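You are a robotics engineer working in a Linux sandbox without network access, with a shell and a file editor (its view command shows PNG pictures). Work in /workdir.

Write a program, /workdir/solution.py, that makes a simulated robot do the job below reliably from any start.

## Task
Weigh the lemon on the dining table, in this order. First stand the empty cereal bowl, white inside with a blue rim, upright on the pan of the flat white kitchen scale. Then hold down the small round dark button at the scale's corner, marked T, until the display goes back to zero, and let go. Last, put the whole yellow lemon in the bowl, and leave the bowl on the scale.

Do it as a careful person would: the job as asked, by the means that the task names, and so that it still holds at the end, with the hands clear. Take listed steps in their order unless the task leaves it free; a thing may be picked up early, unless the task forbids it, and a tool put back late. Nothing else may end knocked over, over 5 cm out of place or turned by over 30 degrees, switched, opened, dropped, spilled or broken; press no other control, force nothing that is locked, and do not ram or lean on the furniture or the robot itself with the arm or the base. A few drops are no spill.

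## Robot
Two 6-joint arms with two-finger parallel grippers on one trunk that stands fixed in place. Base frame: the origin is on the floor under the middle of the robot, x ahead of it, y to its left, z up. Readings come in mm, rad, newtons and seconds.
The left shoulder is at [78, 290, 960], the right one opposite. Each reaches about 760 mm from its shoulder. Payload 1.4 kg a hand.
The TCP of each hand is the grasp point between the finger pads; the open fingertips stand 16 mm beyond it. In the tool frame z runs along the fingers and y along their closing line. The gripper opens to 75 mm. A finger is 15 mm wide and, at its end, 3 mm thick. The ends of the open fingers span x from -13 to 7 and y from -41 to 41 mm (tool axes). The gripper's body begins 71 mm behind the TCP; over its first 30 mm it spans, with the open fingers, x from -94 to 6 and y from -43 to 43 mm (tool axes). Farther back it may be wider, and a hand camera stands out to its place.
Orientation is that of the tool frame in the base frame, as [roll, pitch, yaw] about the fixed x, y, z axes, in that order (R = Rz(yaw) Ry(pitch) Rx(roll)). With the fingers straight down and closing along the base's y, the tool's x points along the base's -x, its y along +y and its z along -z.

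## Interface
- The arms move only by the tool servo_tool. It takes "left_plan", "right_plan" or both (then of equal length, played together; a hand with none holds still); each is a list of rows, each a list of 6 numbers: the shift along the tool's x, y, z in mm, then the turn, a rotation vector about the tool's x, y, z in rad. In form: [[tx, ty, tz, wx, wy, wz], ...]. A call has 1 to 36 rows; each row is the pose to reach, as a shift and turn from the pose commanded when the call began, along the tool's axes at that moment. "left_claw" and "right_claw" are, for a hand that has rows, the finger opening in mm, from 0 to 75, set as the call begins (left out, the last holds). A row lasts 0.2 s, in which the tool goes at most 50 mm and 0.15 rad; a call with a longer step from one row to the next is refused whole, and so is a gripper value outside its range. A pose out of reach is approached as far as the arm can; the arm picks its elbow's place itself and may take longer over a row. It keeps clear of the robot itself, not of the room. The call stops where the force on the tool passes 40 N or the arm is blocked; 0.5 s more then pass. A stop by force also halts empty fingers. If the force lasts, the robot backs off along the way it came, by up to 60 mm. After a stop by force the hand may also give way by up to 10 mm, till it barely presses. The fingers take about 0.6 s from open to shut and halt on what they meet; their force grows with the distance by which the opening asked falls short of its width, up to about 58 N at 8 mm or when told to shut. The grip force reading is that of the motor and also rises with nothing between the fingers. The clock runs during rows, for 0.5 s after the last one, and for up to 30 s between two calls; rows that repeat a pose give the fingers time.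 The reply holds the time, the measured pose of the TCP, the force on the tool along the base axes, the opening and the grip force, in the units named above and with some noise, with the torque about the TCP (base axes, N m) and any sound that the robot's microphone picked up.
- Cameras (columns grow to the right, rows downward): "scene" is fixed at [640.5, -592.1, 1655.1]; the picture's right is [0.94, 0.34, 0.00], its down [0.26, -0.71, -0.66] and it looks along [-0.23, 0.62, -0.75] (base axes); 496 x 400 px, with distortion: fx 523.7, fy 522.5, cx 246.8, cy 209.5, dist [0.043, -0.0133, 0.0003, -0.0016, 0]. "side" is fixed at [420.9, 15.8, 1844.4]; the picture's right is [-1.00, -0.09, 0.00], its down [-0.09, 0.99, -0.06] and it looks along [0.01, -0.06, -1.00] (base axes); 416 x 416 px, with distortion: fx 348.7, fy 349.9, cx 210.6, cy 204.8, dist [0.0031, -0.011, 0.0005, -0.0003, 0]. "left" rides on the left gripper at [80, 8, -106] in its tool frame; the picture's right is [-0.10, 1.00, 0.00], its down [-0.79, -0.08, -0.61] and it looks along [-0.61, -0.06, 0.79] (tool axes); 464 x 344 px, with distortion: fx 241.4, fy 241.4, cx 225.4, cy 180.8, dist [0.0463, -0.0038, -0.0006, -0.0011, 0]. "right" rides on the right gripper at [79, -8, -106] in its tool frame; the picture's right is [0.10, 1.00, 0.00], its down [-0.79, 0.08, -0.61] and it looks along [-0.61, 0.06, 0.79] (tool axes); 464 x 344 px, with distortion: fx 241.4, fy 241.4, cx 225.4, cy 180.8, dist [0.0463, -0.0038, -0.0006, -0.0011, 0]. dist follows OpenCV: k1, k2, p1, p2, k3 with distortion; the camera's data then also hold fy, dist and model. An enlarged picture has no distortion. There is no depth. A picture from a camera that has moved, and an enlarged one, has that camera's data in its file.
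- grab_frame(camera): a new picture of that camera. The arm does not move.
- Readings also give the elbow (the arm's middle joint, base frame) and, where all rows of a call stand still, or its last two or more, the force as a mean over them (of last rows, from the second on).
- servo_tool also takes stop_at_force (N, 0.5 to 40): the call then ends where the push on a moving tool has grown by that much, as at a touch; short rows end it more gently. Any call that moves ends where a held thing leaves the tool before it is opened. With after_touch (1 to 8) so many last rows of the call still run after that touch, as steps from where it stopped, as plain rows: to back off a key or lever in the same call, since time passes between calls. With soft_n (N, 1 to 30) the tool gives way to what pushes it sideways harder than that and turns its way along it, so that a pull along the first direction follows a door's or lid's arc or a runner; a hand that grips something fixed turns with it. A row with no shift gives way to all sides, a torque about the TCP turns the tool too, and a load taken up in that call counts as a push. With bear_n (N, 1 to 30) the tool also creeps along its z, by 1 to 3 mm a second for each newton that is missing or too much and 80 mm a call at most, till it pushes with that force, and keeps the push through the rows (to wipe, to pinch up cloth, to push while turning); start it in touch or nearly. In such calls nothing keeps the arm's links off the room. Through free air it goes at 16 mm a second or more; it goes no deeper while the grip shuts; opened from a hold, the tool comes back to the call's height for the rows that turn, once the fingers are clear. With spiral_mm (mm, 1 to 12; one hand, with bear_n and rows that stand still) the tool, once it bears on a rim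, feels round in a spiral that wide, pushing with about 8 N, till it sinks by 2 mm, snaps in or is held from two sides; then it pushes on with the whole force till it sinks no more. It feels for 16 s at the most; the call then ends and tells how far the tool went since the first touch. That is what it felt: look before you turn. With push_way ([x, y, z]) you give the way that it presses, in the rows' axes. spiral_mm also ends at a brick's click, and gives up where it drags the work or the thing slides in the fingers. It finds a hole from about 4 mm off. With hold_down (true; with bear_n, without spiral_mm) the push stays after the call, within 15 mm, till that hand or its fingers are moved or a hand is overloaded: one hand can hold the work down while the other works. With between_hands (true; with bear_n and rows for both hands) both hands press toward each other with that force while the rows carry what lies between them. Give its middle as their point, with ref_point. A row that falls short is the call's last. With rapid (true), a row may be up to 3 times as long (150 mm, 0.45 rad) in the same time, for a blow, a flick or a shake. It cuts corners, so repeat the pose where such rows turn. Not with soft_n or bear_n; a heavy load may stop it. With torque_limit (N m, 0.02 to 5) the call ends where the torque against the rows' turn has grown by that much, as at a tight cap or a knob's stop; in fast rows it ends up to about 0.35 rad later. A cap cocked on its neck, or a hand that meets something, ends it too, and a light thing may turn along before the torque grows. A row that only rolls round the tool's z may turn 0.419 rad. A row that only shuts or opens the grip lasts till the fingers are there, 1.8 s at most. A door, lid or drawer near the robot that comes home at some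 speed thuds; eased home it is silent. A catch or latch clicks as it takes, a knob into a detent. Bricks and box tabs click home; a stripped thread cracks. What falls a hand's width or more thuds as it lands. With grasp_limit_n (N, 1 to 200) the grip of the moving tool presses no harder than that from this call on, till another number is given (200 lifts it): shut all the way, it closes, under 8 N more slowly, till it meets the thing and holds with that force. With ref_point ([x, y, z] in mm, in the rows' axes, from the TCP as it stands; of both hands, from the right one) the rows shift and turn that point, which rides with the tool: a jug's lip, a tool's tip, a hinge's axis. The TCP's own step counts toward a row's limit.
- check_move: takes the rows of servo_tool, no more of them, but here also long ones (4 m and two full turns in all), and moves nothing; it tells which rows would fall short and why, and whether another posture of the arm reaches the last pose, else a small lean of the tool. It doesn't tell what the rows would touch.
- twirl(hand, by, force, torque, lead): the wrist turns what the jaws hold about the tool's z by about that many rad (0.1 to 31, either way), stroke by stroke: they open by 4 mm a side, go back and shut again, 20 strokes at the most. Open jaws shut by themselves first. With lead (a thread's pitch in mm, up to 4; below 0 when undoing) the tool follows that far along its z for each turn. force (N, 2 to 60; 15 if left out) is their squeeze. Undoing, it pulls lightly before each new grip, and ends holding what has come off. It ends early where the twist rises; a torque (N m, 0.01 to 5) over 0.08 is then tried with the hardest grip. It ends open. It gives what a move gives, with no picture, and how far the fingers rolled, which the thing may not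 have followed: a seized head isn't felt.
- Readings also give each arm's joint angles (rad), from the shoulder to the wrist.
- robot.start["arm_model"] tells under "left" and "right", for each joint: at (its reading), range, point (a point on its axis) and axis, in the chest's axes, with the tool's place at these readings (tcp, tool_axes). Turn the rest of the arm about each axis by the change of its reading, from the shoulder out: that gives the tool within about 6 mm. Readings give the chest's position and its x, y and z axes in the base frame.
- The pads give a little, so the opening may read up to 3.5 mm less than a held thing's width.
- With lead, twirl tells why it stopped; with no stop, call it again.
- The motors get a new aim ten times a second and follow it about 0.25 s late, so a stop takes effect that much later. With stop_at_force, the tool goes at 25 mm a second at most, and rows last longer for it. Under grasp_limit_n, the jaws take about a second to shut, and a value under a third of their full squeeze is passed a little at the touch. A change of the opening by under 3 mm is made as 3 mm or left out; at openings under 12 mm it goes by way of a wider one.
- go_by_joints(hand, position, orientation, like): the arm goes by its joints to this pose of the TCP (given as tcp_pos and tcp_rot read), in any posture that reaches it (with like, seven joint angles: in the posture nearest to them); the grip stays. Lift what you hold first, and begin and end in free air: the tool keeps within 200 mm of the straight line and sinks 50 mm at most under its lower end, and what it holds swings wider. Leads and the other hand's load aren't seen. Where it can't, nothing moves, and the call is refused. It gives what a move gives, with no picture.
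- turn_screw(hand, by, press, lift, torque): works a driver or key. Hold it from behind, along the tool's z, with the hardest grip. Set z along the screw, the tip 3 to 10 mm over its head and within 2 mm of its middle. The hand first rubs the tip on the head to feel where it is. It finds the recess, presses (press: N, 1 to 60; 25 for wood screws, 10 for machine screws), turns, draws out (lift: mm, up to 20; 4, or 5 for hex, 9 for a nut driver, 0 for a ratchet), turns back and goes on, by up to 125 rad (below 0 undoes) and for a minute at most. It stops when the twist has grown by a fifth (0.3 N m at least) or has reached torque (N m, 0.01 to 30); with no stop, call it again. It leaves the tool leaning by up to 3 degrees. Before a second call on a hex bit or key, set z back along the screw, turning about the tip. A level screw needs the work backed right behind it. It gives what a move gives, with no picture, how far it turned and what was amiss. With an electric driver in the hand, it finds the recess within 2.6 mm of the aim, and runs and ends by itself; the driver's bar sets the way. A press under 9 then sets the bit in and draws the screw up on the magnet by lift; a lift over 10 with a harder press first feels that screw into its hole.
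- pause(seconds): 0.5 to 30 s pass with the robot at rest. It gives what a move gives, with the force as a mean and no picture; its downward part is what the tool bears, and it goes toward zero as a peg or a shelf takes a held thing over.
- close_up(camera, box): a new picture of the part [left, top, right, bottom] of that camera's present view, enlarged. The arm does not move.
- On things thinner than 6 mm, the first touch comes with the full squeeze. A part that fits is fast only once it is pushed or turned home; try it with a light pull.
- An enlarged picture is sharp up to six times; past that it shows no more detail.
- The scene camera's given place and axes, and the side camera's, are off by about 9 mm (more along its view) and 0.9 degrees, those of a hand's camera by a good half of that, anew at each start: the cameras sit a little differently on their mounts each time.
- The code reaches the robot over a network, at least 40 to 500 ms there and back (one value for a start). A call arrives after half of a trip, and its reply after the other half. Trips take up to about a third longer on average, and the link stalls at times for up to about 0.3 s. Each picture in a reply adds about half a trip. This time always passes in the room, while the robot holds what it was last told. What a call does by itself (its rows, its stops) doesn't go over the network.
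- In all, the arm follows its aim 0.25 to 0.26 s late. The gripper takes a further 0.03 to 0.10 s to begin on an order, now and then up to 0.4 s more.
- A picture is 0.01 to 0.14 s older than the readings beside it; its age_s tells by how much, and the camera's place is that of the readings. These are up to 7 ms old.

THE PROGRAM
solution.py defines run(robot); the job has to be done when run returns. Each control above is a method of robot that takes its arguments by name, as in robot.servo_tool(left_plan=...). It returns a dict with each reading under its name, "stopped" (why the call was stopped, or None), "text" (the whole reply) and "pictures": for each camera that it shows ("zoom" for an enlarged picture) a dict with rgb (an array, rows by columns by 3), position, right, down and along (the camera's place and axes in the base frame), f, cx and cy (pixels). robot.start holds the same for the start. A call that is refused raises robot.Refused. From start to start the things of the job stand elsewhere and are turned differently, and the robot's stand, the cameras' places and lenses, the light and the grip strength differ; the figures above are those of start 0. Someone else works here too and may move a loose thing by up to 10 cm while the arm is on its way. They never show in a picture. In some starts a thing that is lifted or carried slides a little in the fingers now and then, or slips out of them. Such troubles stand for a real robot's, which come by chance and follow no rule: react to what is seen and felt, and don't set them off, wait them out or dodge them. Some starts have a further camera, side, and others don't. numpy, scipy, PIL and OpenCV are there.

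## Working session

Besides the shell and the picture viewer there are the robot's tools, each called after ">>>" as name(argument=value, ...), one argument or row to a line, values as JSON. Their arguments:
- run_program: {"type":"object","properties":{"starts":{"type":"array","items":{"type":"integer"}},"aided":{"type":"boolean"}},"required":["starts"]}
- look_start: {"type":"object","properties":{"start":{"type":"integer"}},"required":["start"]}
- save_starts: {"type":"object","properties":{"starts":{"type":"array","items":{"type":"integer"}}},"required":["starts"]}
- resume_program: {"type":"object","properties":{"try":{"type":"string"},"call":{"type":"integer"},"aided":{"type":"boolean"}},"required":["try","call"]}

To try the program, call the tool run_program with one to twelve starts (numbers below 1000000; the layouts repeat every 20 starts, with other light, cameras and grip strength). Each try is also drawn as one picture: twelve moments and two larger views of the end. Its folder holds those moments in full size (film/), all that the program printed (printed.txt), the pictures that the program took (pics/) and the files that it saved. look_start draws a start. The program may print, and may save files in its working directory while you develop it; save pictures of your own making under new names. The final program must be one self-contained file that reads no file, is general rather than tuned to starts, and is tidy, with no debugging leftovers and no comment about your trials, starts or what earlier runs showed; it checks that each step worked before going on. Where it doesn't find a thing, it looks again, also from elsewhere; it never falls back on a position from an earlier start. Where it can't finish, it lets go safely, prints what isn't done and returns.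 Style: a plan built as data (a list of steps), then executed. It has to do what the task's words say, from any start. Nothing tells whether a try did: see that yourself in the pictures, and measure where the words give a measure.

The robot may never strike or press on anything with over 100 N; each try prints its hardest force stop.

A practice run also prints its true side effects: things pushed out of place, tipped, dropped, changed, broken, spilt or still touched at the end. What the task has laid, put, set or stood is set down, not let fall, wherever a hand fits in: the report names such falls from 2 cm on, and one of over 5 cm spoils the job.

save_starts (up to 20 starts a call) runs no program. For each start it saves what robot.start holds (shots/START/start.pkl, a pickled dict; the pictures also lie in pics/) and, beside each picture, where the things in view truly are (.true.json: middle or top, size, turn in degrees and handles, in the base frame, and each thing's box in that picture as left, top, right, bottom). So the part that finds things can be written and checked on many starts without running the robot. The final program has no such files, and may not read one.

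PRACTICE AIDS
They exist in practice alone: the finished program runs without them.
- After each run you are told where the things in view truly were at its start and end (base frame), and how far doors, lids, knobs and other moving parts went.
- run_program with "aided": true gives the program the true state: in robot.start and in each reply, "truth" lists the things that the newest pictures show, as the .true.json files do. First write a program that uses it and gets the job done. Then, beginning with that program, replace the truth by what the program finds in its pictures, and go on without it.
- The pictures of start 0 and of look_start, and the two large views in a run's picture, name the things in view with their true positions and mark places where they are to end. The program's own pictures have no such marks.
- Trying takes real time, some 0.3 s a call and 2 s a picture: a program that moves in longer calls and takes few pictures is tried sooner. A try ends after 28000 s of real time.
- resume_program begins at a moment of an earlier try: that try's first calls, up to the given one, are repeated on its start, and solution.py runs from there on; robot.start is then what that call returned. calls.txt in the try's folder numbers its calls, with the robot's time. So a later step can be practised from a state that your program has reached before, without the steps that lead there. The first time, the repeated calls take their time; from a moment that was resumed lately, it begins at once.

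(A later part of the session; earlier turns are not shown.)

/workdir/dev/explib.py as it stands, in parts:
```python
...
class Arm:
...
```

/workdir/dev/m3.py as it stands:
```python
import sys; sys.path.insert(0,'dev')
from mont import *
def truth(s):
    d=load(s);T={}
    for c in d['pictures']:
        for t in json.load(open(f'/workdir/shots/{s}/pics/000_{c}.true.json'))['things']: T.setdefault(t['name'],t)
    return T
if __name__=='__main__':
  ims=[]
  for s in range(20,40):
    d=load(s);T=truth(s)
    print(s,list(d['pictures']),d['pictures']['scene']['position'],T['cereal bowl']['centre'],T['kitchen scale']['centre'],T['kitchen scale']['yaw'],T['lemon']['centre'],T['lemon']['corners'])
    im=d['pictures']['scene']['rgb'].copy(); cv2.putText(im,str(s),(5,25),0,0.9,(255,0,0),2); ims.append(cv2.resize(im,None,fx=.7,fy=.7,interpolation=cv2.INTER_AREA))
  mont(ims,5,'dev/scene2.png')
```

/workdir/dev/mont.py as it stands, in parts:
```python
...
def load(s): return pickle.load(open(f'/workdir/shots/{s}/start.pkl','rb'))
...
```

```bash
cd /workdir; cat src/c_find.py
```

```text
# ---------------------------------------------------------------- finding things

Edge = namedtuple("Edge", "points outward image sign test")
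Fit = namedtuple("Fit", "pose shares found")


def scale_probes(view):
    """Points of the scale with a map of how well a pixel suits them, and their weight."""
    inner = rounded_box(SCALE_HALF - 7, SCALE_CORNER - 7, 25)[0]
    middle = rounded_box(SCALE_HALF - 45, 10, 40)[0] + [15, 0, 0]
    outer = rounded_box(SCALE_HALF + 7, SCALE_CORNER + 7, 25)[0]
    display = DISPLAY + np.array([[x, y, 0] for x in (-6, 6) for y in (-24, -8, 8, 24)])
    other = (1 - view.white) * (1 - view.blue)
    return [(inner, view.white - other, 1.0), (middle, view.white - other, 0.3),
            (outer, other - view.white, 1.0), (display, view.green - 0.3, 0.5),
            (BUTTON + 5 * circle(4), view.dark * ramp(view.blueness, -0.3, -0.2) - 0.3, 0.25)]


def bowl_probes(view):
    rim = cv2.dilate(view.blue * cv2.dilate(view.white, np.ones((7, 7))), np.ones((3, 3)))
    inside = 2 * view.white - 1
    return [(circle(24) * (RIM_RADIUS - 9), inside, 1.0), (circle(8) * 35, inside, 0.4),
            (circle(24) * (RIM_RADIUS + 9), -inside, 0.7), (circle(36) * RIM_RADIUS, rim, 1.0)]


def lemon_probes(view):
    ripe = view.yellow * ramp(view.redness, 0.24, 0.17)
    return [(np.vstack([circle(8) * 17, circle(3) * 6]), 2 * ripe - 1, 1.0),
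            (circle(12) * 52, 1 - 2 * view.yellow, 0.5)]


def weigh_probes(view, probes, blur):
    """A function that scores many poses at once by the colours that their probes fall on."""
    maps = [(points, cv2.GaussianBlur(image * view.free, (0, 0), blur), weight)
            for points, image, weight in probes]

    def score(places, axes):
        total = np.zeros(len(places))
        for points, image, weight in maps:
            spots = places[:, None] + points @ axes.transpose(0, 2, 1)
            total += weight * view.sample(image, view.project(spots)).mean(1)
        return total
    return score


def sweep(view, probes, middle, half, headings, step):
    """The likeliest few level poses in a stretch of the table."""
    score = weigh_probes(view, probes, max(0.7, 0.3 * step * view.pixels_per_mm(middle)))
    offsets = [np.arange(-(extent // step), extent // step + 1) * step for extent in half]
    places = middle + np.array([[x, y, 0] for x in offsets[0] for y in offsets[1]])
    turns = np.array([turn(UP * angle) for angle in headings])
    scores = np.array([score(places, axes[None]) for axes in turns])
    poses = []
    for _ in range(3):
        which, where = np.unravel_index(scores.argmax(), scores.shape)
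        if scores[which, where] <= 0:
            break
        poses.append(Pose(places[where], turns[which]))
        alike = np.cos(np.array(headings) - headings[which]) > 0
        scores[np.ix_(alike, np.linalg.norm(places - places[where], axis=1) < 40)] = 0
    return poses


def home_in(view, probes, pose, spread):
    """Shift and turn a rough pose till its probes fall on the right colours."""
    chance = np.random.default_rng(0)
    mean, scatter = np.zeros(6), np.eye(6)
    for blur in (5.0, 2.5, 1.2):
        score = weigh_probes(view, probes, max(0.7, blur * view.pixels_per_mm(pose.at)))
        for _ in range(4):
            draws = chance.multivariate_normal(mean, scatter, 500)
            moves = draws * spread
            merit = score(pose.at + moves[:, :3], turn(moves[:, 3:]) @ pose.axes)
            best = draws[np.argsort(0.01 * (draws ** 2).sum(1) - merit)[:40]]
            mean, scatter = best.mean(0), 1.2 * np.cov(best.T) + 0.001 * np.eye(6)
    return moved(pose, mean * spread)


def moved(pose, move):
    return Pose(pose.at + move[:3], turn(move[3:]) @ pose.axes)


def scale_edges(view, pose):
    """The edges of plate, display and button as this view shows them."""
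    eye = local(pose, view.camera.at)

    def skirted(points, outward, drop):
        facing = ((eye - points) * outward).sum(1) > 0
        return points - drop * facing[:, None] * UP, outward

    plate = skirted(*rounded_box(SCALE_HALF, SCALE_CORNER, 7), SCALE_PLATE)
    display, outward = rounded_box(DISPLAY_HALF, 0, 4)
    button = skirted(BUTTON + BUTTON_RADIUS * circle(20), circle(20), BUTTON[2])
    red, blue = (np.ascontiguousarray(view.rgb[..., channel]) for channel in (0, 2))
    return [Edge(*plate, blue, -1, (view.white, 1 - view.white)),
            Edge(DISPLAY + display, outward, red, 1, (view.green, view.white)),
            Edge(*button, view.light, 1, (view.dark, view.white))]


def bowl_edges(view, pose):
    """The line where the white inside of the bowl meets its blue rim."""
    radial = circle(90)
    sight = unit(radial * RIM_RADIUS - local(pose, view.camera.at))
    outward = unit(np.cross(sight, np.cross(UP, radial)))
    red = np.ascontiguousarray(view.rgb[..., 0])
    tint = cv2.dilate(ramp(view.blueness - view.redness, -0.03, 0.1), np.ones((3, 3)))
    return [Edge(radial * RIM_RADIUS - RIM_BEAD * outward, outward, red, -1, (view.white, tint))]


def trace(view, pose, edge, reach):
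    """Look across an edge for its step. Gives pixels, normals, which were in view, which found."""
    points = place(pose, edge.points)
    pixels = view.project(points)
    outward = view.project(points + 0.2 * edge.outward @ pose.axes.T) - pixels
    along = view.project(points + 0.2 * np.cross(UP, edge.outward) @ pose.axes.T) - pixels
    along = unit(along + 1e-9)
    normals = along[:, ::-1] * [1, -1]
    normals *= np.where((normals * outward).sum(1) < 0, -1, 1)[:, None]
    steps = np.arange(-reach - 4, reach + 4.1, 0.5)
    line = pixels[:, None] + steps[:, None] * normals[:, None]
    profile = sum(view.sample(edge.image, line + side * along[:, None]) for side in (-1, 0, 1)) / 3
    before, after = profile[:, :-4], profile[:, 4:]
    rise = (edge.sign * (after - before) / (after + before + 40))[:, 4:-4]
    free = view.sample(view.free, line) > 0.99
    inner, outer = (view.sample(image, line) for image in edge.test)
    suits = np.maximum(inner[:, :-12], inner[:, 2:-10]) * np.maximum(outer[:, 12:], outer[:, 9:-3])
    steps = steps[6:-6]
    merit = rise * (suits > 0.15) * free[:, 2:-10] * free[:, 10:-2]
    best = (np.minimum(merit, 0.05 + 0.3 * merit) * np.exp(-0.5 * (steps / reach) ** 2)).argmax(1)
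    rows = np.arange(len(best))
    near = np.clip(best[:, None] + np.arange(-3, 4), 0, len(steps) - 1)
    peak = np.maximum(rise[rows[:, None], near] - 0.5 * rise[rows, best][:, None], 1e-9)
    offset = (peak * steps[near]).sum(1) / peak.sum(1)
    in_view = free[:, len(free[0]) // 2]
    return pixels + offset[:, None] * normals, normals, in_view, merit[rows, best] > 0.02


def fit_edges(view, edges_of, guess, start, spread):
    """The pose near guess whose edges lie on those of the picture, beginning at start."""
    move = np.concatenate([start.at - guess.at, turn_vector(start.axes @ guess.axes.T)]) / spread
    zoom = max(1.0, view.pixels_per_mm(guess.at) / 1.5)
    for reach in np.round(np.array([7, 5, 3, 3, 2]) * zoom):
        pose = moved(guess, move * spread)
        edges = edges_of(view, pose)
        traces = [trace(view, pose, edge, reach) for edge in edges]
        points = np.vstack([edge.points for edge in edges])
        pixels, normals, in_view, found = (np.concatenate(part) for part in zip(*traces))

        def gaps(trial):
            seen = view.project(place(moved(guess, trial * spread), points))
            return ((seen - pixels) * normals).sum(1)

        for _ in range(4):
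            gap = gaps(move)
            slope = np.column_stack([(gaps(move + 1e-3 * e) - gap) / 1e-3 for e in np.eye(6)])
            weight = found / (1 + (gap / (0.25 * reach)) ** 2) / zoom ** 2
            move = move - np.linalg.solve(slope.T * weight @ slope + np.eye(6),
                                          slope.T * weight @ gap + move)
    close = found & in_view & (np.abs(gaps(move)) < 1.2 * zoom)
    cuts = np.cumsum([len(edge.points) for edge in edges])[:-1]
    parts = list(zip(np.split(close, cuts), np.split(in_view, cuts)))
    return Fit(moved(guess, move * spread), [hit.sum() / max(seen.sum(), 1) for hit, seen in parts],
               [hit.mean() for hit, _ in parts])


def spread_of(shift, rise, lean, swing):
    """How far a pose may lie from its guess: mm sideways and up, degrees of lean and heading."""
    return np.array([shift, shift, rise, *np.radians([lean, lean, swing])])


def best_fit(view, probes, edges_of, guesses, spread):
    fits = [fit_edges(view, edges_of, guess, start, spread) for guess in guesses
            for start in (guess, home_in(view, probes, guess, spread))]
    return sorted(fits, key=lambda fit: -sum(fit.found))


def fit_scale(view, guesses, spread):
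    """The scale's pose near one of the guesses, if plate, display and button bear it out."""
    for fit in best_fit(view, scale_probes(view), scale_edges, guesses, spread):
        (plate, display, button), found = fit.shares, fit.found
        if plate > 0.45 and found[0] > 0.15 and max(display, button) > 0.5 and sum(found[1:]) > 0.5:
            return fit.pose
    return None


def fit_bowl(view, guesses, spread):
    for fit in best_fit(view, bowl_probes(view), bowl_edges, guesses, spread):
        if fit.shares[0] > 0.65 and fit.found[0] > 0.35:
            return fit.pose
    return None


def lemon_outline(view, guess):
    """Sight lines along the edge of the lemon-coloured patch at guess."""
    size = LEMON_RADIUS * view.pixels_per_mm(guess)
    count, parts, stats, middles = cv2.connectedComponentsWithStats(
        ((view.yellow > 0.5) & (view.free > 0)).astype(np.uint8))
    area = stats[1:, cv2.CC_STAT_AREA] / (np.pi * size ** 2)
    away = np.linalg.norm(middles[1:] - view.project(guess), axis=1) / size
    fitting = (area > 0.3) & (area < 2.5) & (away < 2)
    if not fitting.any():
        return None
    patch = parts == 1 + np.where(fitting, away, np.inf).argmin()
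    if np.median(view.redness[patch]) > 0.21 or np.median(view.blueness[patch]) > -0.95:
        return None
    outline = cv2.findContours(patch.astype(np.uint8), cv2.RETR_EXTERNAL, cv2.CHAIN_APPROX_NONE)
    pixels = max(outline[0], key=len)[:, 0].astype(float)
    clear = cv2.erode(view.free, np.ones((5, 5)), borderValue=0)
    pixels = pixels[view.sample(clear, pixels) > 0.5]
    if len(pixels) < 2.5 * size:
        return None
    return view.rays(pixels + 0.5 * unit(pixels - pixels.mean(0)))


def fit_lemon(view, guesses, spread):
    """The lemon's pose, with x along its length, at the first guess that shows its outline."""
    for guess in guesses:
        rays = lemon_outline(view, guess.at)
        pose = None if rays is None else fit_lemon_outline(view, rays, guess, spread)
        if pose:
            return pose
    return None


def fit_lemon_outline(view, rays, guess, spread):
    radii = np.array([LEMON_HALF_LENGTH, LEMON_RADIUS, LEMON_RADIUS])
    grain = max(1.5, 1 / view.pixels_per_mm(guess.at)) * np.sqrt(len(rays) / 25)

    def gaps(pose):
        eye, lines = local(pose, view.camera.at) / radii, unit(rays @ pose.axes / radii)
        return (np.linalg.norm(np.cross(lines, eye), axis=1) - 1) * LEMON_RADIUS

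    def pose_of(trial):
        return Pose(guess.at + trial[:3], turn(UP * trial[3]) @ guess.axes)

    def misfit(trial):
        return np.concatenate([gaps(pose_of(trial)) / grain, trial[:3] / spread[:3]])

    middle = unit(rays.mean(0))
    start = view.camera.at + middle * (middle @ (guess.at - view.camera.at)) - guess.at
    best = min((least_squares(misfit, [*start, angle]) for angle in (0, 1, -1)),
               key=lambda result: result.cost)
    pose = pose_of(best.x)
    return pose if np.median(np.abs(gaps(pose))) < 3 else None


def read_display(view, scale):
    """Whether the display shows "zero" or a "weight"; None if it can't be read."""
    across, down = np.meshgrid(np.arange(-28.5, 28.6, 0.25), np.arange(-11, 11.1, 0.25))
    face = DISPLAY + np.stack([-down, -across, 0 * down], axis=-1)
    pixels = view.project(place(scale, face))
    if view.sample(view.free, pixels).mean() < 0.99 or view.sample(view.green, pixels).mean() < 0.3:
        return None
    light = cv2.GaussianBlur(view.sample(view.light, pixels), (0, 0), 1.0)
    light /= cv2.morphologyEx(light, cv2.MORPH_CLOSE, np.ones((21, 21)))
    ink = (light < (np.percentile(light, 2) + np.median(light)) / 2).astype(np.uint8)
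    _, parts, stats, _ = cv2.connectedComponentsWithStats(ink)
    glyphs = sorted((left, width, height, label)
                    for label, (left, _, width, height, area) in enumerate(stats)
                    if label and area > 60)
    if len(glyphs) < 2 or np.percentile(light, 2) > 0.8:
        return None
    if glyphs[-1][0] + glyphs[-1][1] - glyphs[0][0] > 4 * 31:
        return "weight"
    gaps = cv2.connectedComponentsWithStats((parts != glyphs[0][3]).astype(np.uint8))[2][2:]
    ring = len(gaps) == 1 and gaps[0, cv2.CC_STAT_HEIGHT] > 0.45 * glyphs[0][2]
    return "zero" if len(glyphs) == 2 and ring else None


Thing = namedtuple("Thing", "name height radius probes fit step headings")
SCALE = Thing("scale", SCALE_HEIGHT, 150, scale_probes, fit_scale, 12, 24)
BOWL = Thing("bowl", BOWL_DEPTH, 100, bowl_probes, fit_bowl, 7, 1)
LEMON = Thing("lemon", LEMON_RADIUS, 60, lemon_probes, fit_lemon, 7, 1)
```

```bash
cd /workdir; cat src/d_arm.py
```

```text
# ---------------------------------------------------------------- arms

class Arm:
    """One arm with its camera.

    Poses handed in and out are true to the vertical: `skew` is the turn by which the hand
    differs from its reading, as its camera last saw it.
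    """

    def __init__(self, robot, side):
        self.robot, self.side, self.reply = robot, side, robot.start
        model = robot.start["arm_model"][side]
        chest = Pose(np.array(robot.start["chest position"]), np.array(robot.start["chest axes"]).T)
        self.real = np.linalg.norm(model["axis"], axis=1) > 0.5
        self.zero, self.limits = np.array(model["at"])[self.real], np.array(model["range"])[self.real]
        self.pivots = place(chest, np.array(model["point"])[self.real])
        self.spindles = unit(np.array(model["axis"])[self.real] @ chest.axes.T)
        axes = Rotation.from_matrix(np.transpose(model["tool_axes"])).as_matrix()
        self.hand = compose(chest, Pose(np.array(model["tcp"]), axes))
        self.skew = np.eye(3)
        picture = robot.start["pictures"][side]
        self.gains = white_balance(picture["rgb"])
        self.given_mount = self.mount = compose(inverse(self.tool), picture_pose(picture))
        self.brightest = picture["rgb"]
        self.calibrated = False

    @property
    def tool(self):
        axes = Rotation.from_euler("xyz", self.reply[self.side + "_tcp_rot"]).as_matrix()
        return Pose(np.array(self.reply[self.side + "_tcp_pos"]), self.skew @ axes)

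    @property
    def joints(self):
        return np.array(self.reply[self.side + "_joint angles"])[self.real]

    @property
    def gap(self):
        return self.reply[self.side + "_finger_gap"]

    def bearing(self, point):
        return heading(point - self.pivots[0])

    def forward(self, joints):
        """Tool poses for rows of joint angles, with each joint's axis and a point on it."""
        link = Pose(np.zeros((len(joints), 3)), np.tile(np.eye(3), (len(joints), 1, 1)))
        spindles, pivots = [], []
        for spindle, pivot, angle in zip(self.spindles, self.pivots, (joints - self.zero).T):
            spindles.append(link.axes @ spindle)
            pivots.append(link.at + link.axes @ pivot)
            swing = turn(angle[:, None] * spindle)
            link = compose(link, Pose(pivot - swing @ pivot, swing))
        tool = compose(link, self.hand)
        return Pose(tool.at, self.skew @ tool.axes), np.stack(spindles, 1), np.stack(pivots, 1)

    def solve(self, poses):
        """Joint angles for tool poses, and whether they reach them."""
        at, axes = np.reshape(poses.at, (-1, 3)), np.reshape(poses.axes, (-1, 3, 3))
        joints = np.tile([0, 0.6, 1.6, 0.6, np.pi / 2, 0], (len(at), 1))
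        for _ in range(30):
            tool, spindles, pivots = self.forward(joints)
            twist = turn_vector(axes @ tool.axes.transpose(0, 2, 1)) @ self.skew
            error = np.hstack([at - tool.at, 200 * twist])
            rate = np.concatenate([np.cross(spindles, tool.at[:, None] - pivots), 200 * spindles], 2)
            step = np.linalg.solve(rate @ rate.transpose(0, 2, 1) + 100 * np.eye(6),
                                   rate @ error[..., None])[..., 0]
            step /= np.maximum(1, np.abs(step).max(1, keepdims=True) / 0.4)
            joints = np.clip(joints + step, *self.limits.T)
        return joints, np.linalg.norm(error, axis=1) < 1

    def strain(self, poses):
        """A cost for each pose: zero at ease, about one near a limit, huge out of reach."""
        joints, reached = self.solve(poses)
        room = np.minimum(joints - self.limits[:, 0], self.limits[:, 1] - joints)
        tight = ramp(room, 0.22, 0.0) ** 2
        stretched = ramp(joints[:, 2], 1.0, 0.2) ** 2
        return np.where(reached, 3 * (tight.sum(1) + stretched), 1e3)

    def servo(self, rows, opening=None, **options):
        if opening is not None:
            options[self.side + "_claw"] = float(opening)
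        self.reply = self.robot.servo_tool(**{self.side + "_plan": np.asarray(rows).tolist()}, **options)
        return self.reply["stopped"]

    def follow(self, path, **options):
        """Run through tool poses, one a row. Gives the reason if the robot stopped early."""
        origin = self.tool
        for first in range(0, len(path.at), 34):
            part = pick(path, slice(first, first + 34))
            steps = compose(inverse(origin), part)
            rows = np.hstack([steps.at, turn_vector(steps.axes)])
            stopped = self.servo(np.vstack([rows, rows[-1:]]), **options)
            if stopped:
                return stopped
            origin = pick(part, -1)
        return None

    def line(self, target, pace):
        tool = self.tool
        swing = turn_vector(target.axes @ tool.axes.T)
        count = int(max(length(target.at - tool.at) / pace, length(swing) / min(0.1, pace / 200))) + 1
        shares = np.arange(1, count + 1)[:, None] / count
        return Pose(tool.at + shares * (target.at - tool.at), turn(shares * swing) @ tool.axes)

    def move(self, target, pace=20.0, **options):
        """Go straight to a pose, at so many mm a row."""
        stopped = self.follow(self.line(target, pace), **options)
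        if stopped:
            raise Trouble(f"the {self.side} arm stopped: {stopped}")

    def settle(self, target, within=2.0, pace=12.0, **options):
        """Go to a pose, and make up for what the soft joints fall short."""
        for _ in range(3):
            self.move(target, pace, **options)
            if length(self.tool.at - target.at) < within:
                break

    def travel(self, target, **options):
        """Swing to a pose joint by joint, no lower on the way than at either end."""
        (goal,), (reached,) = self.solve(target)
        if not reached:
            raise Trouble(f"a place is out of the {self.side} arm's reach")
        shares = np.linspace(0, 1, 61)[:, None]
        path = self.forward(self.joints + shares * (goal - self.joints))[0]
        path.at[:] += (1 - shares) * (self.tool.at - path.at[0])
        path.at[:, 2] = np.maximum(path.at[:, 2], min(self.tool.at[2], target.at[2]))
        strides = np.maximum(
            np.linalg.norm(np.diff(path.at, axis=0), axis=1) / 30,
            np.linalg.norm(turn_vector(path.axes[1:] @ path.axes[:-1].transpose(0, 2, 1)), axis=1) / 0.09)
        count = int(60 * strides.max()) + 1
        rows = np.round(np.arange(1, count + 1) * 60 / count).astype(int)
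        stopped = self.follow(pick(path, rows), **options)
        if stopped:
            raise Trouble(f"the {self.side} arm stopped: {stopped}")

    def grip(self, opening, force=200):
        self.servo(np.zeros((7, 6)), opening, grasp_limit_n=force)

    def view_of(self, picture):
        read = compose(picture_pose(picture), inverse(self.given_mount))
        tool = Pose(read.at, self.skew @ read.axes)
        view = View(picture, self.gains, compose(tool, self.mount))
        view.hide_gripper(tool, self.gap)
        return view

    def look(self):
        picture = self.robot.grab_frame(camera=self.side)["pictures"][self.side]
        if not self.calibrated and self.gap > OPEN - 1:
            self.brightest = np.maximum(self.brightest, picture["rgb"])
            fingers = View({**picture, "rgb": self.brightest}, self.gains, self.given_mount)
            mount = camera_mount(fingers, OPEN)
            self.mount, self.calibrated = mount or self.mount, mount is not None
        return self.view_of(picture)

    def true_up(self, pose, upright):
        """Correct `skew` so that a thing seen at pose gets these axes. Gives its new pose."""
        correction, pivot = upright @ pose.axes.T, self.tool.at
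        self.skew = correction @ self.skew
        return Pose(pivot + correction @ (pose.at - pivot), upright)
```

```bash
cd /workdir; cat src/e_plan.py; cat dev/lib.py; cat dev/t_plan.py; cat dev/show.py
```

```text
# ---------------------------------------------------------------- choosing poses

def gripper_points(gap):
    """Points on the outside of fingers, body and camera, in the tool's frame."""
    shares = np.linspace(0, 1, 4)[:, None, None, None]
    fingers = finger_sections(gap)
    fingers = np.concatenate([fingers, (fingers[:, :, :2] + fingers[:, :, 2:]) / 2], axis=2)
    lengthwise = (1 - shares[..., None]) * fingers[:, :-1] + shares[..., None] * fingers[:, 1:]
    low, high = body_corners(gap)[[0, -1]]
    body = [[x, y, high[2]] for x in np.linspace(low[0], high[0], 6) for y in np.linspace(low[1], high[1], 8)]
    camera = [[x, y, z] for x in (40, 70, 100) for y in (-25, 25) for z in (-125, -88)]
    return np.vstack([lengthwise.reshape(-1, 3), body, camera])


def distance_to_bowl(bowl, points):
    inside = local(bowl, points)
    flat = np.stack([np.hypot(inside[..., 0], inside[..., 1]), inside[..., 2]], axis=-1)
    distances = []
    for start, way in zip(BOWL_PROFILE, np.diff(BOWL_PROFILE, axis=0)):
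        share = np.clip((flat - start) @ way / (way @ way), 0, 1)
        distances.append(np.linalg.norm(flat - start - share[..., None] * way, axis=-1))
    return np.min(distances, axis=0) - RIM_BEAD


def distance_to_scale(scale, points):
    inside = local(scale, points)
    beyond = np.concatenate([np.abs(inside[..., :2]) - SCALE_HALF, inside[..., 2:]], axis=-1)
    return np.linalg.norm(np.maximum(beyond, 0), axis=-1) + np.minimum(beyond.max(-1), 0)


def clearance(poses, gap, distance_to):
    """How near the gripper comes to something in each of these poses."""
    return distance_to(poses.at[:, None] + gripper_points(gap) @ poses.axes.transpose(0, 2, 1)).min(1)


def crowding(distance, wanted):
    return 6 * np.clip(1 - distance / wanted, 0, 3) ** 2


def tool_axes(bearing, leans, rolls):
    """Fingers down, leaned outward along bearing and rolled, for all pairs of these degrees."""
    lean, roll = (np.radians(grid.ravel()) for grid in np.meshgrid(leans, rolls))
    axes = (turn(UP * bearing) @ turn(np.outer(-lean, [0, 1, 0])) @ np.diag([-1.0, 1.0, -1.0])
            @ turn(np.outer(roll, UP)))
    return axes, lean, roll


def cheapest(options, purpose):
    """Of several (arm, poses, costs), the arm and the pose that cost least."""
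    arm, poses, costs = min(options, key=lambda option: option[2].min())
    if costs.min() > 40:
        raise Trouble(f"no arm has the reach and the room to {purpose}")
    return arm, pick(poses, costs.argmin())


def lookouts(arm, point, height):
    """Poses at about this height whose camera shows the point clear of the fingers."""
    axes, lean, roll = tool_axes(arm.bearing(point), np.arange(-10, 46, 5), [-20, 0, 20])
    sight = axes @ (arm.mount.axes @ unit(np.array([0, -0.3, 1])))
    camera = axes @ arm.mount.at
    reach = (height + camera[:, 2] - point[2]) / -sight[:, 2]
    poses = Pose(point - reach[:, None] * sight - camera, axes)
    return arm, poses, arm.strain(poses) + np.abs(lean) + np.abs(roll)


def bowl_grips(bearings, side, pitch):
    """Tool poses in the bowl's frame that pinch its wall at these bearings from its middle."""
    outward = level(bearings)
    down = -np.cos(WALL_SLOPE) * UP - np.sin(WALL_SLOPE) * outward
    closing = side * (np.cos(WALL_SLOPE) * outward - np.sin(WALL_SLOPE) * UP)
    axes = np.stack([np.cross(closing, down), closing, down], axis=-1) @ turn([0, pitch, 0])
    return Pose(RIM_RADIUS * outward + 12 * down - axes @ WALL_PAD, axes)


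def bowl_spins(arm, grip, middle):
    """Tool poses that hold the bowl level at middle by this grip, turned every way."""
    spins = np.radians(np.arange(-80, 81, 10)) + arm.bearing(middle) + np.pi - heading(grip.at)
    return compose(Pose(middle, turn(np.outer(spins, UP))), grip)


def bowl_grasps(arm, bowl, goal, distance_to):
    """Ways to take the bowl by its wall so that it can also be put down at goal."""
    offsets = np.radians(np.arange(-80, 81, 10))
    toward = heading(local(bowl, arm.pivots[0]))
    at, axes, costs = [], [], []
    for side in (1, -1):
        for pitch in np.radians([0, -10, -20]):
            grips = bowl_grips(toward + offsets, side, pitch)
            grasps, drops = compose(bowl, grips), bowl_spins(arm, pick(grips, 0), goal)
            delivery = (arm.strain(drops) + arm.strain(shifted(drops, UP * CARRY))).min()
            facing = unit(goal - bowl.at) @ grasps.axes[:, :, 0].T
            at.append(grasps.at)
            axes.append(grasps.axes)
            costs.append(arm.strain(grasps) + 0.5 * arm.strain(backed(grasps, BOWL_HOVER)) + delivery
                         + crowding(clearance(grasps, BOWL_OPENING, distance_to), 15)
                         + 2 * abs(pitch) + 0.3 * np.abs(offsets) + 0.3 * facing)
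    return arm, Pose(np.concatenate(at), np.concatenate(axes)), np.concatenate(costs)


def lowest_tip(axes):
    """The part of the shut fingers' end that touches a level surface first, from the TCP."""
    corners = finger_sections(0)[:, 0].reshape(-1, 3) @ np.swapaxes(axes, -1, -2)
    weights = np.exp((corners[..., 2:].min(-2, keepdims=True) - corners[..., 2:]) / 1.0)
    return (corners * weights).sum(-2) / weights.sum(-2)


def button_presses(arm, scale, bowl):
    """Poses that set the shut fingers on the button, clear of the bowl, the display in sight."""
    button = place(scale, BUTTON)
    axes, lean, _ = tool_axes(arm.bearing(button), np.arange(0, 36, 5), np.arange(-100, 101, 10))
    poses = Pose(button - lowest_tip(axes), axes)
    cameras = compose(poses, arm.mount)
    corners = place(scale, DISPLAY + [[x, y, 0] for x in (-14, 14) for y in (-34, 34)])
    seen = (corners - cameras.at[:, None]) @ cameras.axes
    across, down = (seen[..., axis] / np.maximum(seen[..., 2], 1) for axis in (0, 1))
    tip = local(arm.mount, FINGERTIP)
    behind_fingers = down - tip[1] / tip[2] - 1.1 * (np.abs(across - tip[0] / tip[2]) - 0.1)
    hidden = np.max([np.abs(across) - 0.85, -down - 0.68, down - 0.3, behind_fingers], axis=(0, 2))
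    shares = np.linspace(0, 1, 12)[:, None, None]
    sight_lines = (1 - shares) * cameras.at + shares * place(scale, DISPLAY + [14, 0, 0])
    costs = (arm.strain(poses) + arm.strain(shifted(poses, UP * BUTTON_HOVER)) + 3 * lean
             + crowding(clearance(poses, 0, lambda points: distance_to_bowl(bowl, points)), 25)
             + crowding(distance_to_bowl(bowl, sight_lines).min(0), 10) + 3 * ramp(hidden, -0.05, 0.1))
    return arm, poses, costs


def lemon_grasps(arm, lemon, distance_to):
    """Poses that take the lemon from above, best across its length."""
    axes, lean, _ = tool_axes(arm.bearing(lemon.at), np.arange(0, 41, 5), np.arange(-100, 101, 10))
    poses = Pose(lemon.at - axes @ LEMON_PAD, axes)
    room = np.min([clearance(backed(poses, back), OPEN, distance_to) for back in (0, 20, 40)], axis=0)
    costs = (arm.strain(poses) + arm.strain(backed(poses, LEMON_HOVER)) + crowding(room, 12)
             + 2 * lean + 2 * np.abs(axes[:, 2, 1]) + 1.5 * (axes[:, :, 1] @ lemon.axes[:, 0]) ** 2)
    return arm, poses, costs


def lemon_seat(bowl):
    """Where the lemon's middle is when it lies in the bowl."""
    return bowl.at + UP * (BOWL_FLOOR + LEMON_RADIUS - BOWL_DEPTH)


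def lemon_drops(arm, bowl, held_at, now):
    """Poses that lay the lemon, held at this point of the tool, in the bowl."""
    seat = lemon_seat(bowl)
    axes, lean, _ = tool_axes(arm.bearing(seat), np.arange(0, 46, 5), np.arange(-100, 101, 10))
    poses = Pose(seat - axes @ held_at, axes)
    room = clearance(poses, OPEN, lambda points: distance_to_bowl(bowl, points))
    swing = np.linalg.norm(turn_vector(axes @ now.T), axis=1)
    costs = (arm.strain(poses) + arm.strain(shifted(poses, UP * OVER_RIM)) + crowding(room, 14)
             + 2 * lean + np.abs(axes[:, 2, 1]) + 0.3 * swing)
    return arm, poses, costs

import sys,pickle,glob,json,time; sys.path.insert(0,'/workdir/dev')
import warnings
from mont import load,mont
from m3 import truth
exec(''.join(open(f).read() for f in sorted(glob.glob('/workdir/src/[a-z]_*.py'))),globals())
np.set_printoptions(precision=2,suppress=True,linewidth=200)
def read_tool(r,side): return Pose(np.array(r[side+'_tcp_pos']),Rotation.from_euler('xyz',r[side+'_tcp_rot']).as_matrix())
def rel(a,b): return Pose(local(a,b.at),a.axes.T@b.axes)
def overlay(v,pose,edges_of,im=None):
    im=np.clip(v.rgb,0,255).astype(np.uint8).copy() if im is None else im
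    for e in edges_of(v,pose):
        px,n,iv,f=trace(v,pose,e,3)
        for q,a,b in zip(v.project(place(pose,e.points)),iv,f):
            if abs(q).max()<2000: cv2.circle(im,tuple(np.round(q*8).astype(int)),8,(0,255,0) if b else (255,0,0) if a else (0,0,255),-1,shift=3)
    return im
from lib import *
class R: pass
for s in range(20):
    d=load(s);T=truth(s);r=R();r.start=d
    arms=[Arm(r,x) for x in('left','right')]
    scale=Pose(np.array(T['kitchen scale']['centre'])+UP*9,np.eye(3)); bowl=Pose(np.array(T['cereal bowl']['centre'])+UP*28,np.eye(3)); lemon=Pose(np.array(T['lemon']['centre']),np.eye(3))
    goal=place(scale,PAN)+UP*59; on=Pose(goal,np.eye(3))
    def desc(opts):
        a,p=cheapest(opts,'x'); q=a.solve(p)[0][0]
        return f"{a.side[0]} c{min(o[2].min() for o in opts):.1f} lean{np.degrees(np.arccos(-p.axes[2,2])):.0f} xz{np.degrees(np.arcsin(p.axes[2,0])):.0f} q{q[[2,3,5]]}",a,p
    t0=time.time()
    tab=lambda P: np.minimum(P[...,2]-750,distance_to_scale(scale,P))
    b,_,_=desc([bowl_grasps(a,bowl,goal,tab) for a in arms]); t1=time.time()
    p,a,pp=desc([button_presses(a,scale,on) for a in arms]); cl=clearance(pick(pp,None),0,lambda P:distance_to_bowl(on,P))
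    dd=lambda P:np.minimum(tab(P),distance_to_bowl(on,P))
    l,a,pp=desc([lemon_grasps(a,lemon,dd) for a in arms]); cl2=clearance(pick(pp,None),75,dd)
    dr,a,pp=desc([lemon_drops(a,on,LEMON_PAD,pp.axes)]); cl3=clearance(pick(pp,None),75,lambda P:distance_to_bowl(on,P))
    print(s,'B',b,'| T',p,cl.round(),'| L',l,cl2.round(),'| D',dr,cl3.round(),f'{t1-t0:.1f}')
print([desc([lookouts(a,scale.at,900)])[0] for a in arms])
import sys,pickle; sys.path.insert(0,'/workdir/dev')
from mont import *
run=sys.argv[1]; tags=sys.argv[2].split(',') if len(sys.argv)>2 and sys.argv[2]!='all' else None
cols=int(sys.argv[3]) if len(sys.argv)>3 else 4
L=pickle.load(open(f'/workdir/runs/{run}/log.pkl','rb'))
ims=[]
for tag,r in L:
    if tag=='start' or (tags and tag not in tags): continue
    for c,p in r.get('pictures',{}).items():
        im=p['rgb'].copy(); cv2.putText(im,tag,(5,25),0,0.9,(255,0,0),2); ims.append(im)
mont(ims,cols,'/workdir/dev/show.png')
```

```bash
cd /workdir/dev; cat t_fixed.py; cat t_hand.py; cat explib.py; python -c "
from lib import *
class R: pass
r=R(); r.start=load(0)
a=Arm(r,'right'); print(a.limits, a.pivots, a.spindles, a.hand)
print(r.start.keys())
"; cat ../runs/004_start9/calls.txt | head -20; ls ../runs/004_start9 ../runs/004_start9/pics | head -30; nproc
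```

```text
from lib import *
rng=range(int(sys.argv[1]),int(sys.argv[2]))
for s in rng:
    d=load(s);T=truth(s)
    for c in ('scene','side'):
        p=d['pictures'][c]; v=View(p,white_balance(p['rgb'])); t0=time.time()
        mid=np.array([550,0,0.]);half=(260,520)
        sp=spread_of(10,5,1,6)
        g=sweep(v,scale_probes(v),mid+UP*768,half,np.radians(np.arange(0,360,15)),12)
        fits=best_fit(v,scale_probes(v),scale_edges,g,sp); f=fits[0]
        o=f'{s} {c} scale {f.pose.at-T["kitchen scale"]["centre"]-UP*9} {np.degrees(heading(f.pose.axes[:,0])):.0f} {np.array(f.shares)} {np.array(f.found)}'
        g=sweep(v,bowl_probes(v),mid+UP*809,half,[0],7)
        fits=best_fit(v,bowl_probes(v),bowl_edges,g,sp); f=fits[0]
        wrong=max([x.shares[0] for x in fits if length(x.pose.at-T["cereal bowl"]["centre"])>70]+[0])
        o+=f' bowl {f.pose.at-T["cereal bowl"]["centre"]-UP*28} {f.shares[0]:.2f} {f.found[0]:.2f} w{wrong:.2f}'
        g=sweep(v,lemon_probes(v),mid+UP*777,half,[0],7)
        ls=[fit_lemon(v,x,spread_of(30,5,1,500)) for x in g]
        o+=f' lemon {[np.round(l.at-T["lemon"]["centre"]) for l in ls if l is not None][:1]} {time.time()-t0:.1f}s'
        print(o)
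from lib import *
def one(tag,d,r,p,side,mount,T,gains,ims=None):
    tool=read_tool(r,side); v=View(p,gains,compose(tool,mount)); v.hide_gripper(tool,r[side+'_finger_gap'])
    S=np.array(T['kitchen scale']['centre'])+UP*9
    t0=time.time()
    g=sweep(v,scale_probes(v),S,(60,60),np.radians([-10,0,10]),12)
    fits=best_fit(v,scale_probes(v),scale_edges,g[:2],spread_of(25,20,4,8))
    if fits:
        f=fits[0]
        E=f.pose.axes.T; tcp=S+local(f.pose,tool.at)
        print(tag,side,'scale',np.array(f.shares),np.array(f.found),'rot err',np.degrees(turn_vector(E)),'tcp err',tcp-tool.at,f'{time.time()-t0:.1f}',end=' ')
        im=overlay(v,f.pose,scale_edges)
        B=np.array(T['cereal bowl']['centre'])+UP*28
        g=sweep(v,bowl_probes(v),B,(60,60),[0],7)
        fb=best_fit(v,bowl_probes(v),bowl_edges,[Pose(x.at,f.pose.axes) for x in g[:2]],spread_of(25,20,2,8))
        if fb and fb[0].found[0]>0.25: print('bowl',np.array(fb[0].shares),np.array(fb[0].found),S+local(f.pose,fb[0].pose.at)-B,end=' '); overlay(v,fb[0].pose,bowl_edges,im)
        Lm=np.array(T['lemon']['centre'])
        l=fit_lemon(v,Pose(place(f.pose,Lm-S),np.eye(3)),spread_of(50,50,1,500))
        if l is not None: print('lemon',S+local(f.pose,l.at)-Lm,f'{np.degrees(heading(l.axes[:,0]))%180:.0f}',end='')
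        print()
        if ims is not None: ims.append(im)
def mount_of(d,side):
    p=d['pictures'][side]; g=white_balance(p['rgb'])
    return camera_mount(View(p,g,rel(read_tool(d,side),picture_pose(p))),75),g
ims=[]
for s in range(0,12):
    d=load(s);m,g=mount_of(d,'left')
    if m is not None: one(s,d,d,d['pictures']['left'],'left',m,truth(s),g)
for run,s in (('003_start0',0),('004_start9',9)):
    L=pickle.load(open(f'/workdir/runs/{run}/log.pkl','rb')); d=L[0][1]; last=d
    M={side:mount_of(d,side) for side in('left','right')}
    for t,r in L[1:]:
        if 'time' in r: last=r
        for c,p in r.get('pictures',{}).items():
            if c in M and t not in 'ijklmn': one(t,d,last,p,c,M[c][0],truth(s),M[c][1],ims)
mont(ims[:16],4,'show.png')
import numpy as np, pickle, time
from scipy.spatial.transform import Rotation as Rot
np.set_printoptions(precision=2,suppress=True,linewidth=160)
def rotv(v): return Rot.from_rotvec(v).as_matrix()
def logr(R): return Rot.from_matrix(R).as_rotvec()
def rpy(a): return Rot.from_euler('xyz',a).as_matrix()
def tool(az,tilt,roll=0):
    az,tilt,roll=np.radians([az,tilt,roll])
    return rotv([0,0,az])@rotv([0,-tilt,0])@np.diag([-1.,1,-1])@rotv([0,0,roll])
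J=[0,1,3,4,5,6]
class Kin:
    def __init__(s,start,side):
        m=start['arm_model'][side]
        C=np.array(start['chest axes']).T; c=np.array(start['chest position'])
        s.q0=np.array(m['at'])[J]; s.rng=np.array(m['range'])[J]
        s.pt=np.array(m['point'])[J]@C.T+c; s.ax=np.array(m['axis'])[J]@C.T
        s.ax/=np.linalg.norm(s.ax,axis=1)[:,None]
        s.p=C@np.array(m['tcp'])+c; s.R=Rot.from_matrix(C@np.array(m['tool_axes']).T).as_matrix()
    def fk(s,q):
        R=np.eye(3); t=np.zeros(3); A=[];P=[]
        for a,p,d in zip(s.ax,s.pt,q-s.q0):
            A.append(R@a); P.append(R@p+t)
            r=rotv(a*d); t=R@(p-r@p)+t; R=R@r
        return R@s.p+t,R@s.R,np.array(A),np.array(P)
    def ik(s,p,R,q=None):
        q=(s.q0 if q is None else q).copy()
        for i in range(60):
            pp,RR,A,P=s.fk(q)
            e=np.r_[p-pp,200*logr(R@RR.T)]
            if np.linalg.norm(e)<0.05: break
            Jm=np.vstack([np.cross(A,pp-P).T,200*A.T])
            dq=np.linalg.solve(Jm.T@Jm+100*np.eye(6),Jm.T@e)
            q=np.clip(q+dq*min(1,0.4/np.abs(dq).max()),s.rng[:,0],s.rng[:,1])
        return q,np.linalg.norm(e)
LOG=[]
def keep(tag,r):
    LOG.append((tag,r)); pickle.dump(LOG,open('log.pkl','wb')); return r
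class Arm:
    def __init__(s,robot,side):
        s.robot=robot;s.side=side;s.last=robot.start
        s.p,s.R=s.meas(); s.kin=Kin(robot.start,side)
    def meas(s): return np.array(s.last[s.side+'_tcp_pos']),rpy(s.last[s.side+'_tcp_rot'])
    def go(s,p,R,step=35,hold=1,tag='',**kw):
        p=np.array(p,float); d=s.R.T@(p-s.p); w=logr(s.R.T@R)
        n=int(max(1,np.ceil(np.linalg.norm(d)/step),np.ceil(np.linalg.norm(w)/0.12)))
        rows=[list(np.r_[d,w]*min(1,(i+1)/n)) for i in range(n+hold)]
        q=np.array(s.last[s.side+'_joint angles'])[J]
        for r in rows:
            q,err=s.kin.ik(s.p+s.R@np.array(r[:3]),s.R@rotv(r[3:]),q)
            if err>1: print(tag,'UNREACHABLE',q,err); return
        if 'claw' in kw: kw[s.side+'_claw']=kw.pop('claw')
        t=time.time()
        s.last=s.robot.servo_tool(**{s.side+'_plan':rows},**kw)
        s.p,s.R=p,R
        m,M=s.meas()
        print(tag,s.side,'t',s.last['time'],'cmd',p,'err',m-p,'rot',np.degrees(logr(M@R.T)),'F',s.last[s.side+'_ft_force'],'gap',s.last[s.side+'_finger_gap'],s.last['stopped'],list(s.last.get('pictures',{})),'q',s.last[s.side+'_joint angles'],round(time.time()-t,1))
        return keep(tag,s.last)
def things(r): return {t['name']:t for t in r['truth']} if isinstance(r['truth'],list) else r['truth']

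    
def zoom_at(robot,cam,pic,P,half,tag):
    d=np.array(P)-pic['position']; z=d@pic['along']
    u=pic['cx']+pic['f']*(d@pic['right'])/z; v=pic['cy']+pic['f']*(d@pic['down'])/z
    h=pic['f']*half/z; H,W=pic['rgb'].shape[:2]
    box=[max(0,u-h*W/H),max(0,v-h),min(W,u+h*W/H),min(H,v+h)]
    try: return keep(tag,robot.close_up(camera=cam,box=[int(b) for b in box]))
    except Exception as ex: print(tag,ex,box)
def snap(robot,cam,tag,P=None,half=60):
    r=keep(tag,robot.grab_frame(camera=cam))
    if P is not None: zoom_at(robot,cam,r['pictures'][cam],P,half,tag+'z')
    return r
[[-2.58  3.02]
 [-1.54  2.06]
 [ 0.03  3.05]
 [-1.54  1.54]
 [ 0.03  3.11]
 [-2.06  2.06]] [[  59.88 -300.22  919.1 ]
 [  76.68 -311.03  960.  ]
 [  97.77 -324.54 1222.8 ]
 [ 309.32 -460.72 1241.  ]
 [ 342.91 -482.44 1167.3 ]
 [ 309.82 -461.32 1131.7 ]] [[ 0.    0.    1.  ]
 [ 0.54  0.84  0.  ]
 [ 0.54  0.84  0.  ]
 [ 0.54  0.84  0.  ]
 [-0.84  0.54 -0.01]
 [ 0.   -0.01 -1.  ]] Pose(at=array([ 266.12, -462.21, 1000.6 ]), axes=array([[-1.  ,  0.  ,  0.  ],
       [ 0.  ,  1.  , -0.01],
       [-0.  , -0.01, -1.  ]]))
dict_keys(['stopped', 'text', 'time', 'left_tcp_pos', 'left_tcp_rot', 'left_ft_force', 'left_torque', 'left_finger_gap', 'left_grip_force', 'left_joint angles', 'left_elbow', 'right_tcp_pos', 'right_tcp_rot', 'right_ft_force', 'right_torque', 'right_finger_gap', 'right_grip_force', 'right_joint angles', 'right_elbow', 'chest position', 'chest axes', 'pictures', 'arm_model'])
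1 2.0 s servo_tool
2 3.7 s servo_tool
3 4.1 s grab_frame
4 4.7 s close_up
5 6.6 s servo_tool
6 6.9 s grab_frame
7 7.5 s close_up
8 9.9 s servo_tool
9 10.3 s grab_frame
10 10.9 s close_up
11 12.4 s servo_tool
12 12.7 s grab_frame
13 13.3 s close_up
14 15.6 s servo_tool
15 18.0 s servo_tool
16 18.4 s grab_frame
17 19.0 s close_up
18 22.7 s servo_tool
19 23.1 s grab_frame
20 23.8 s close_up
../runs/004_start9:
calls.txt
film
film.png
log.pkl
pics
printed.txt
solution.py

../runs/004_start9/pics:
000_left.json
000_left.png
000_right.json
000_right.png
000_scene.json
000_scene.png
000_side.json
000_side.png
003_left.json
003_left.png
004_zoom.json
004_zoom.png
007_left.json
007_left.png
008_zoom.json
008_zoom.png
010_left.json
010_left.png
011_zoom.json
011_zoom.png
2
```

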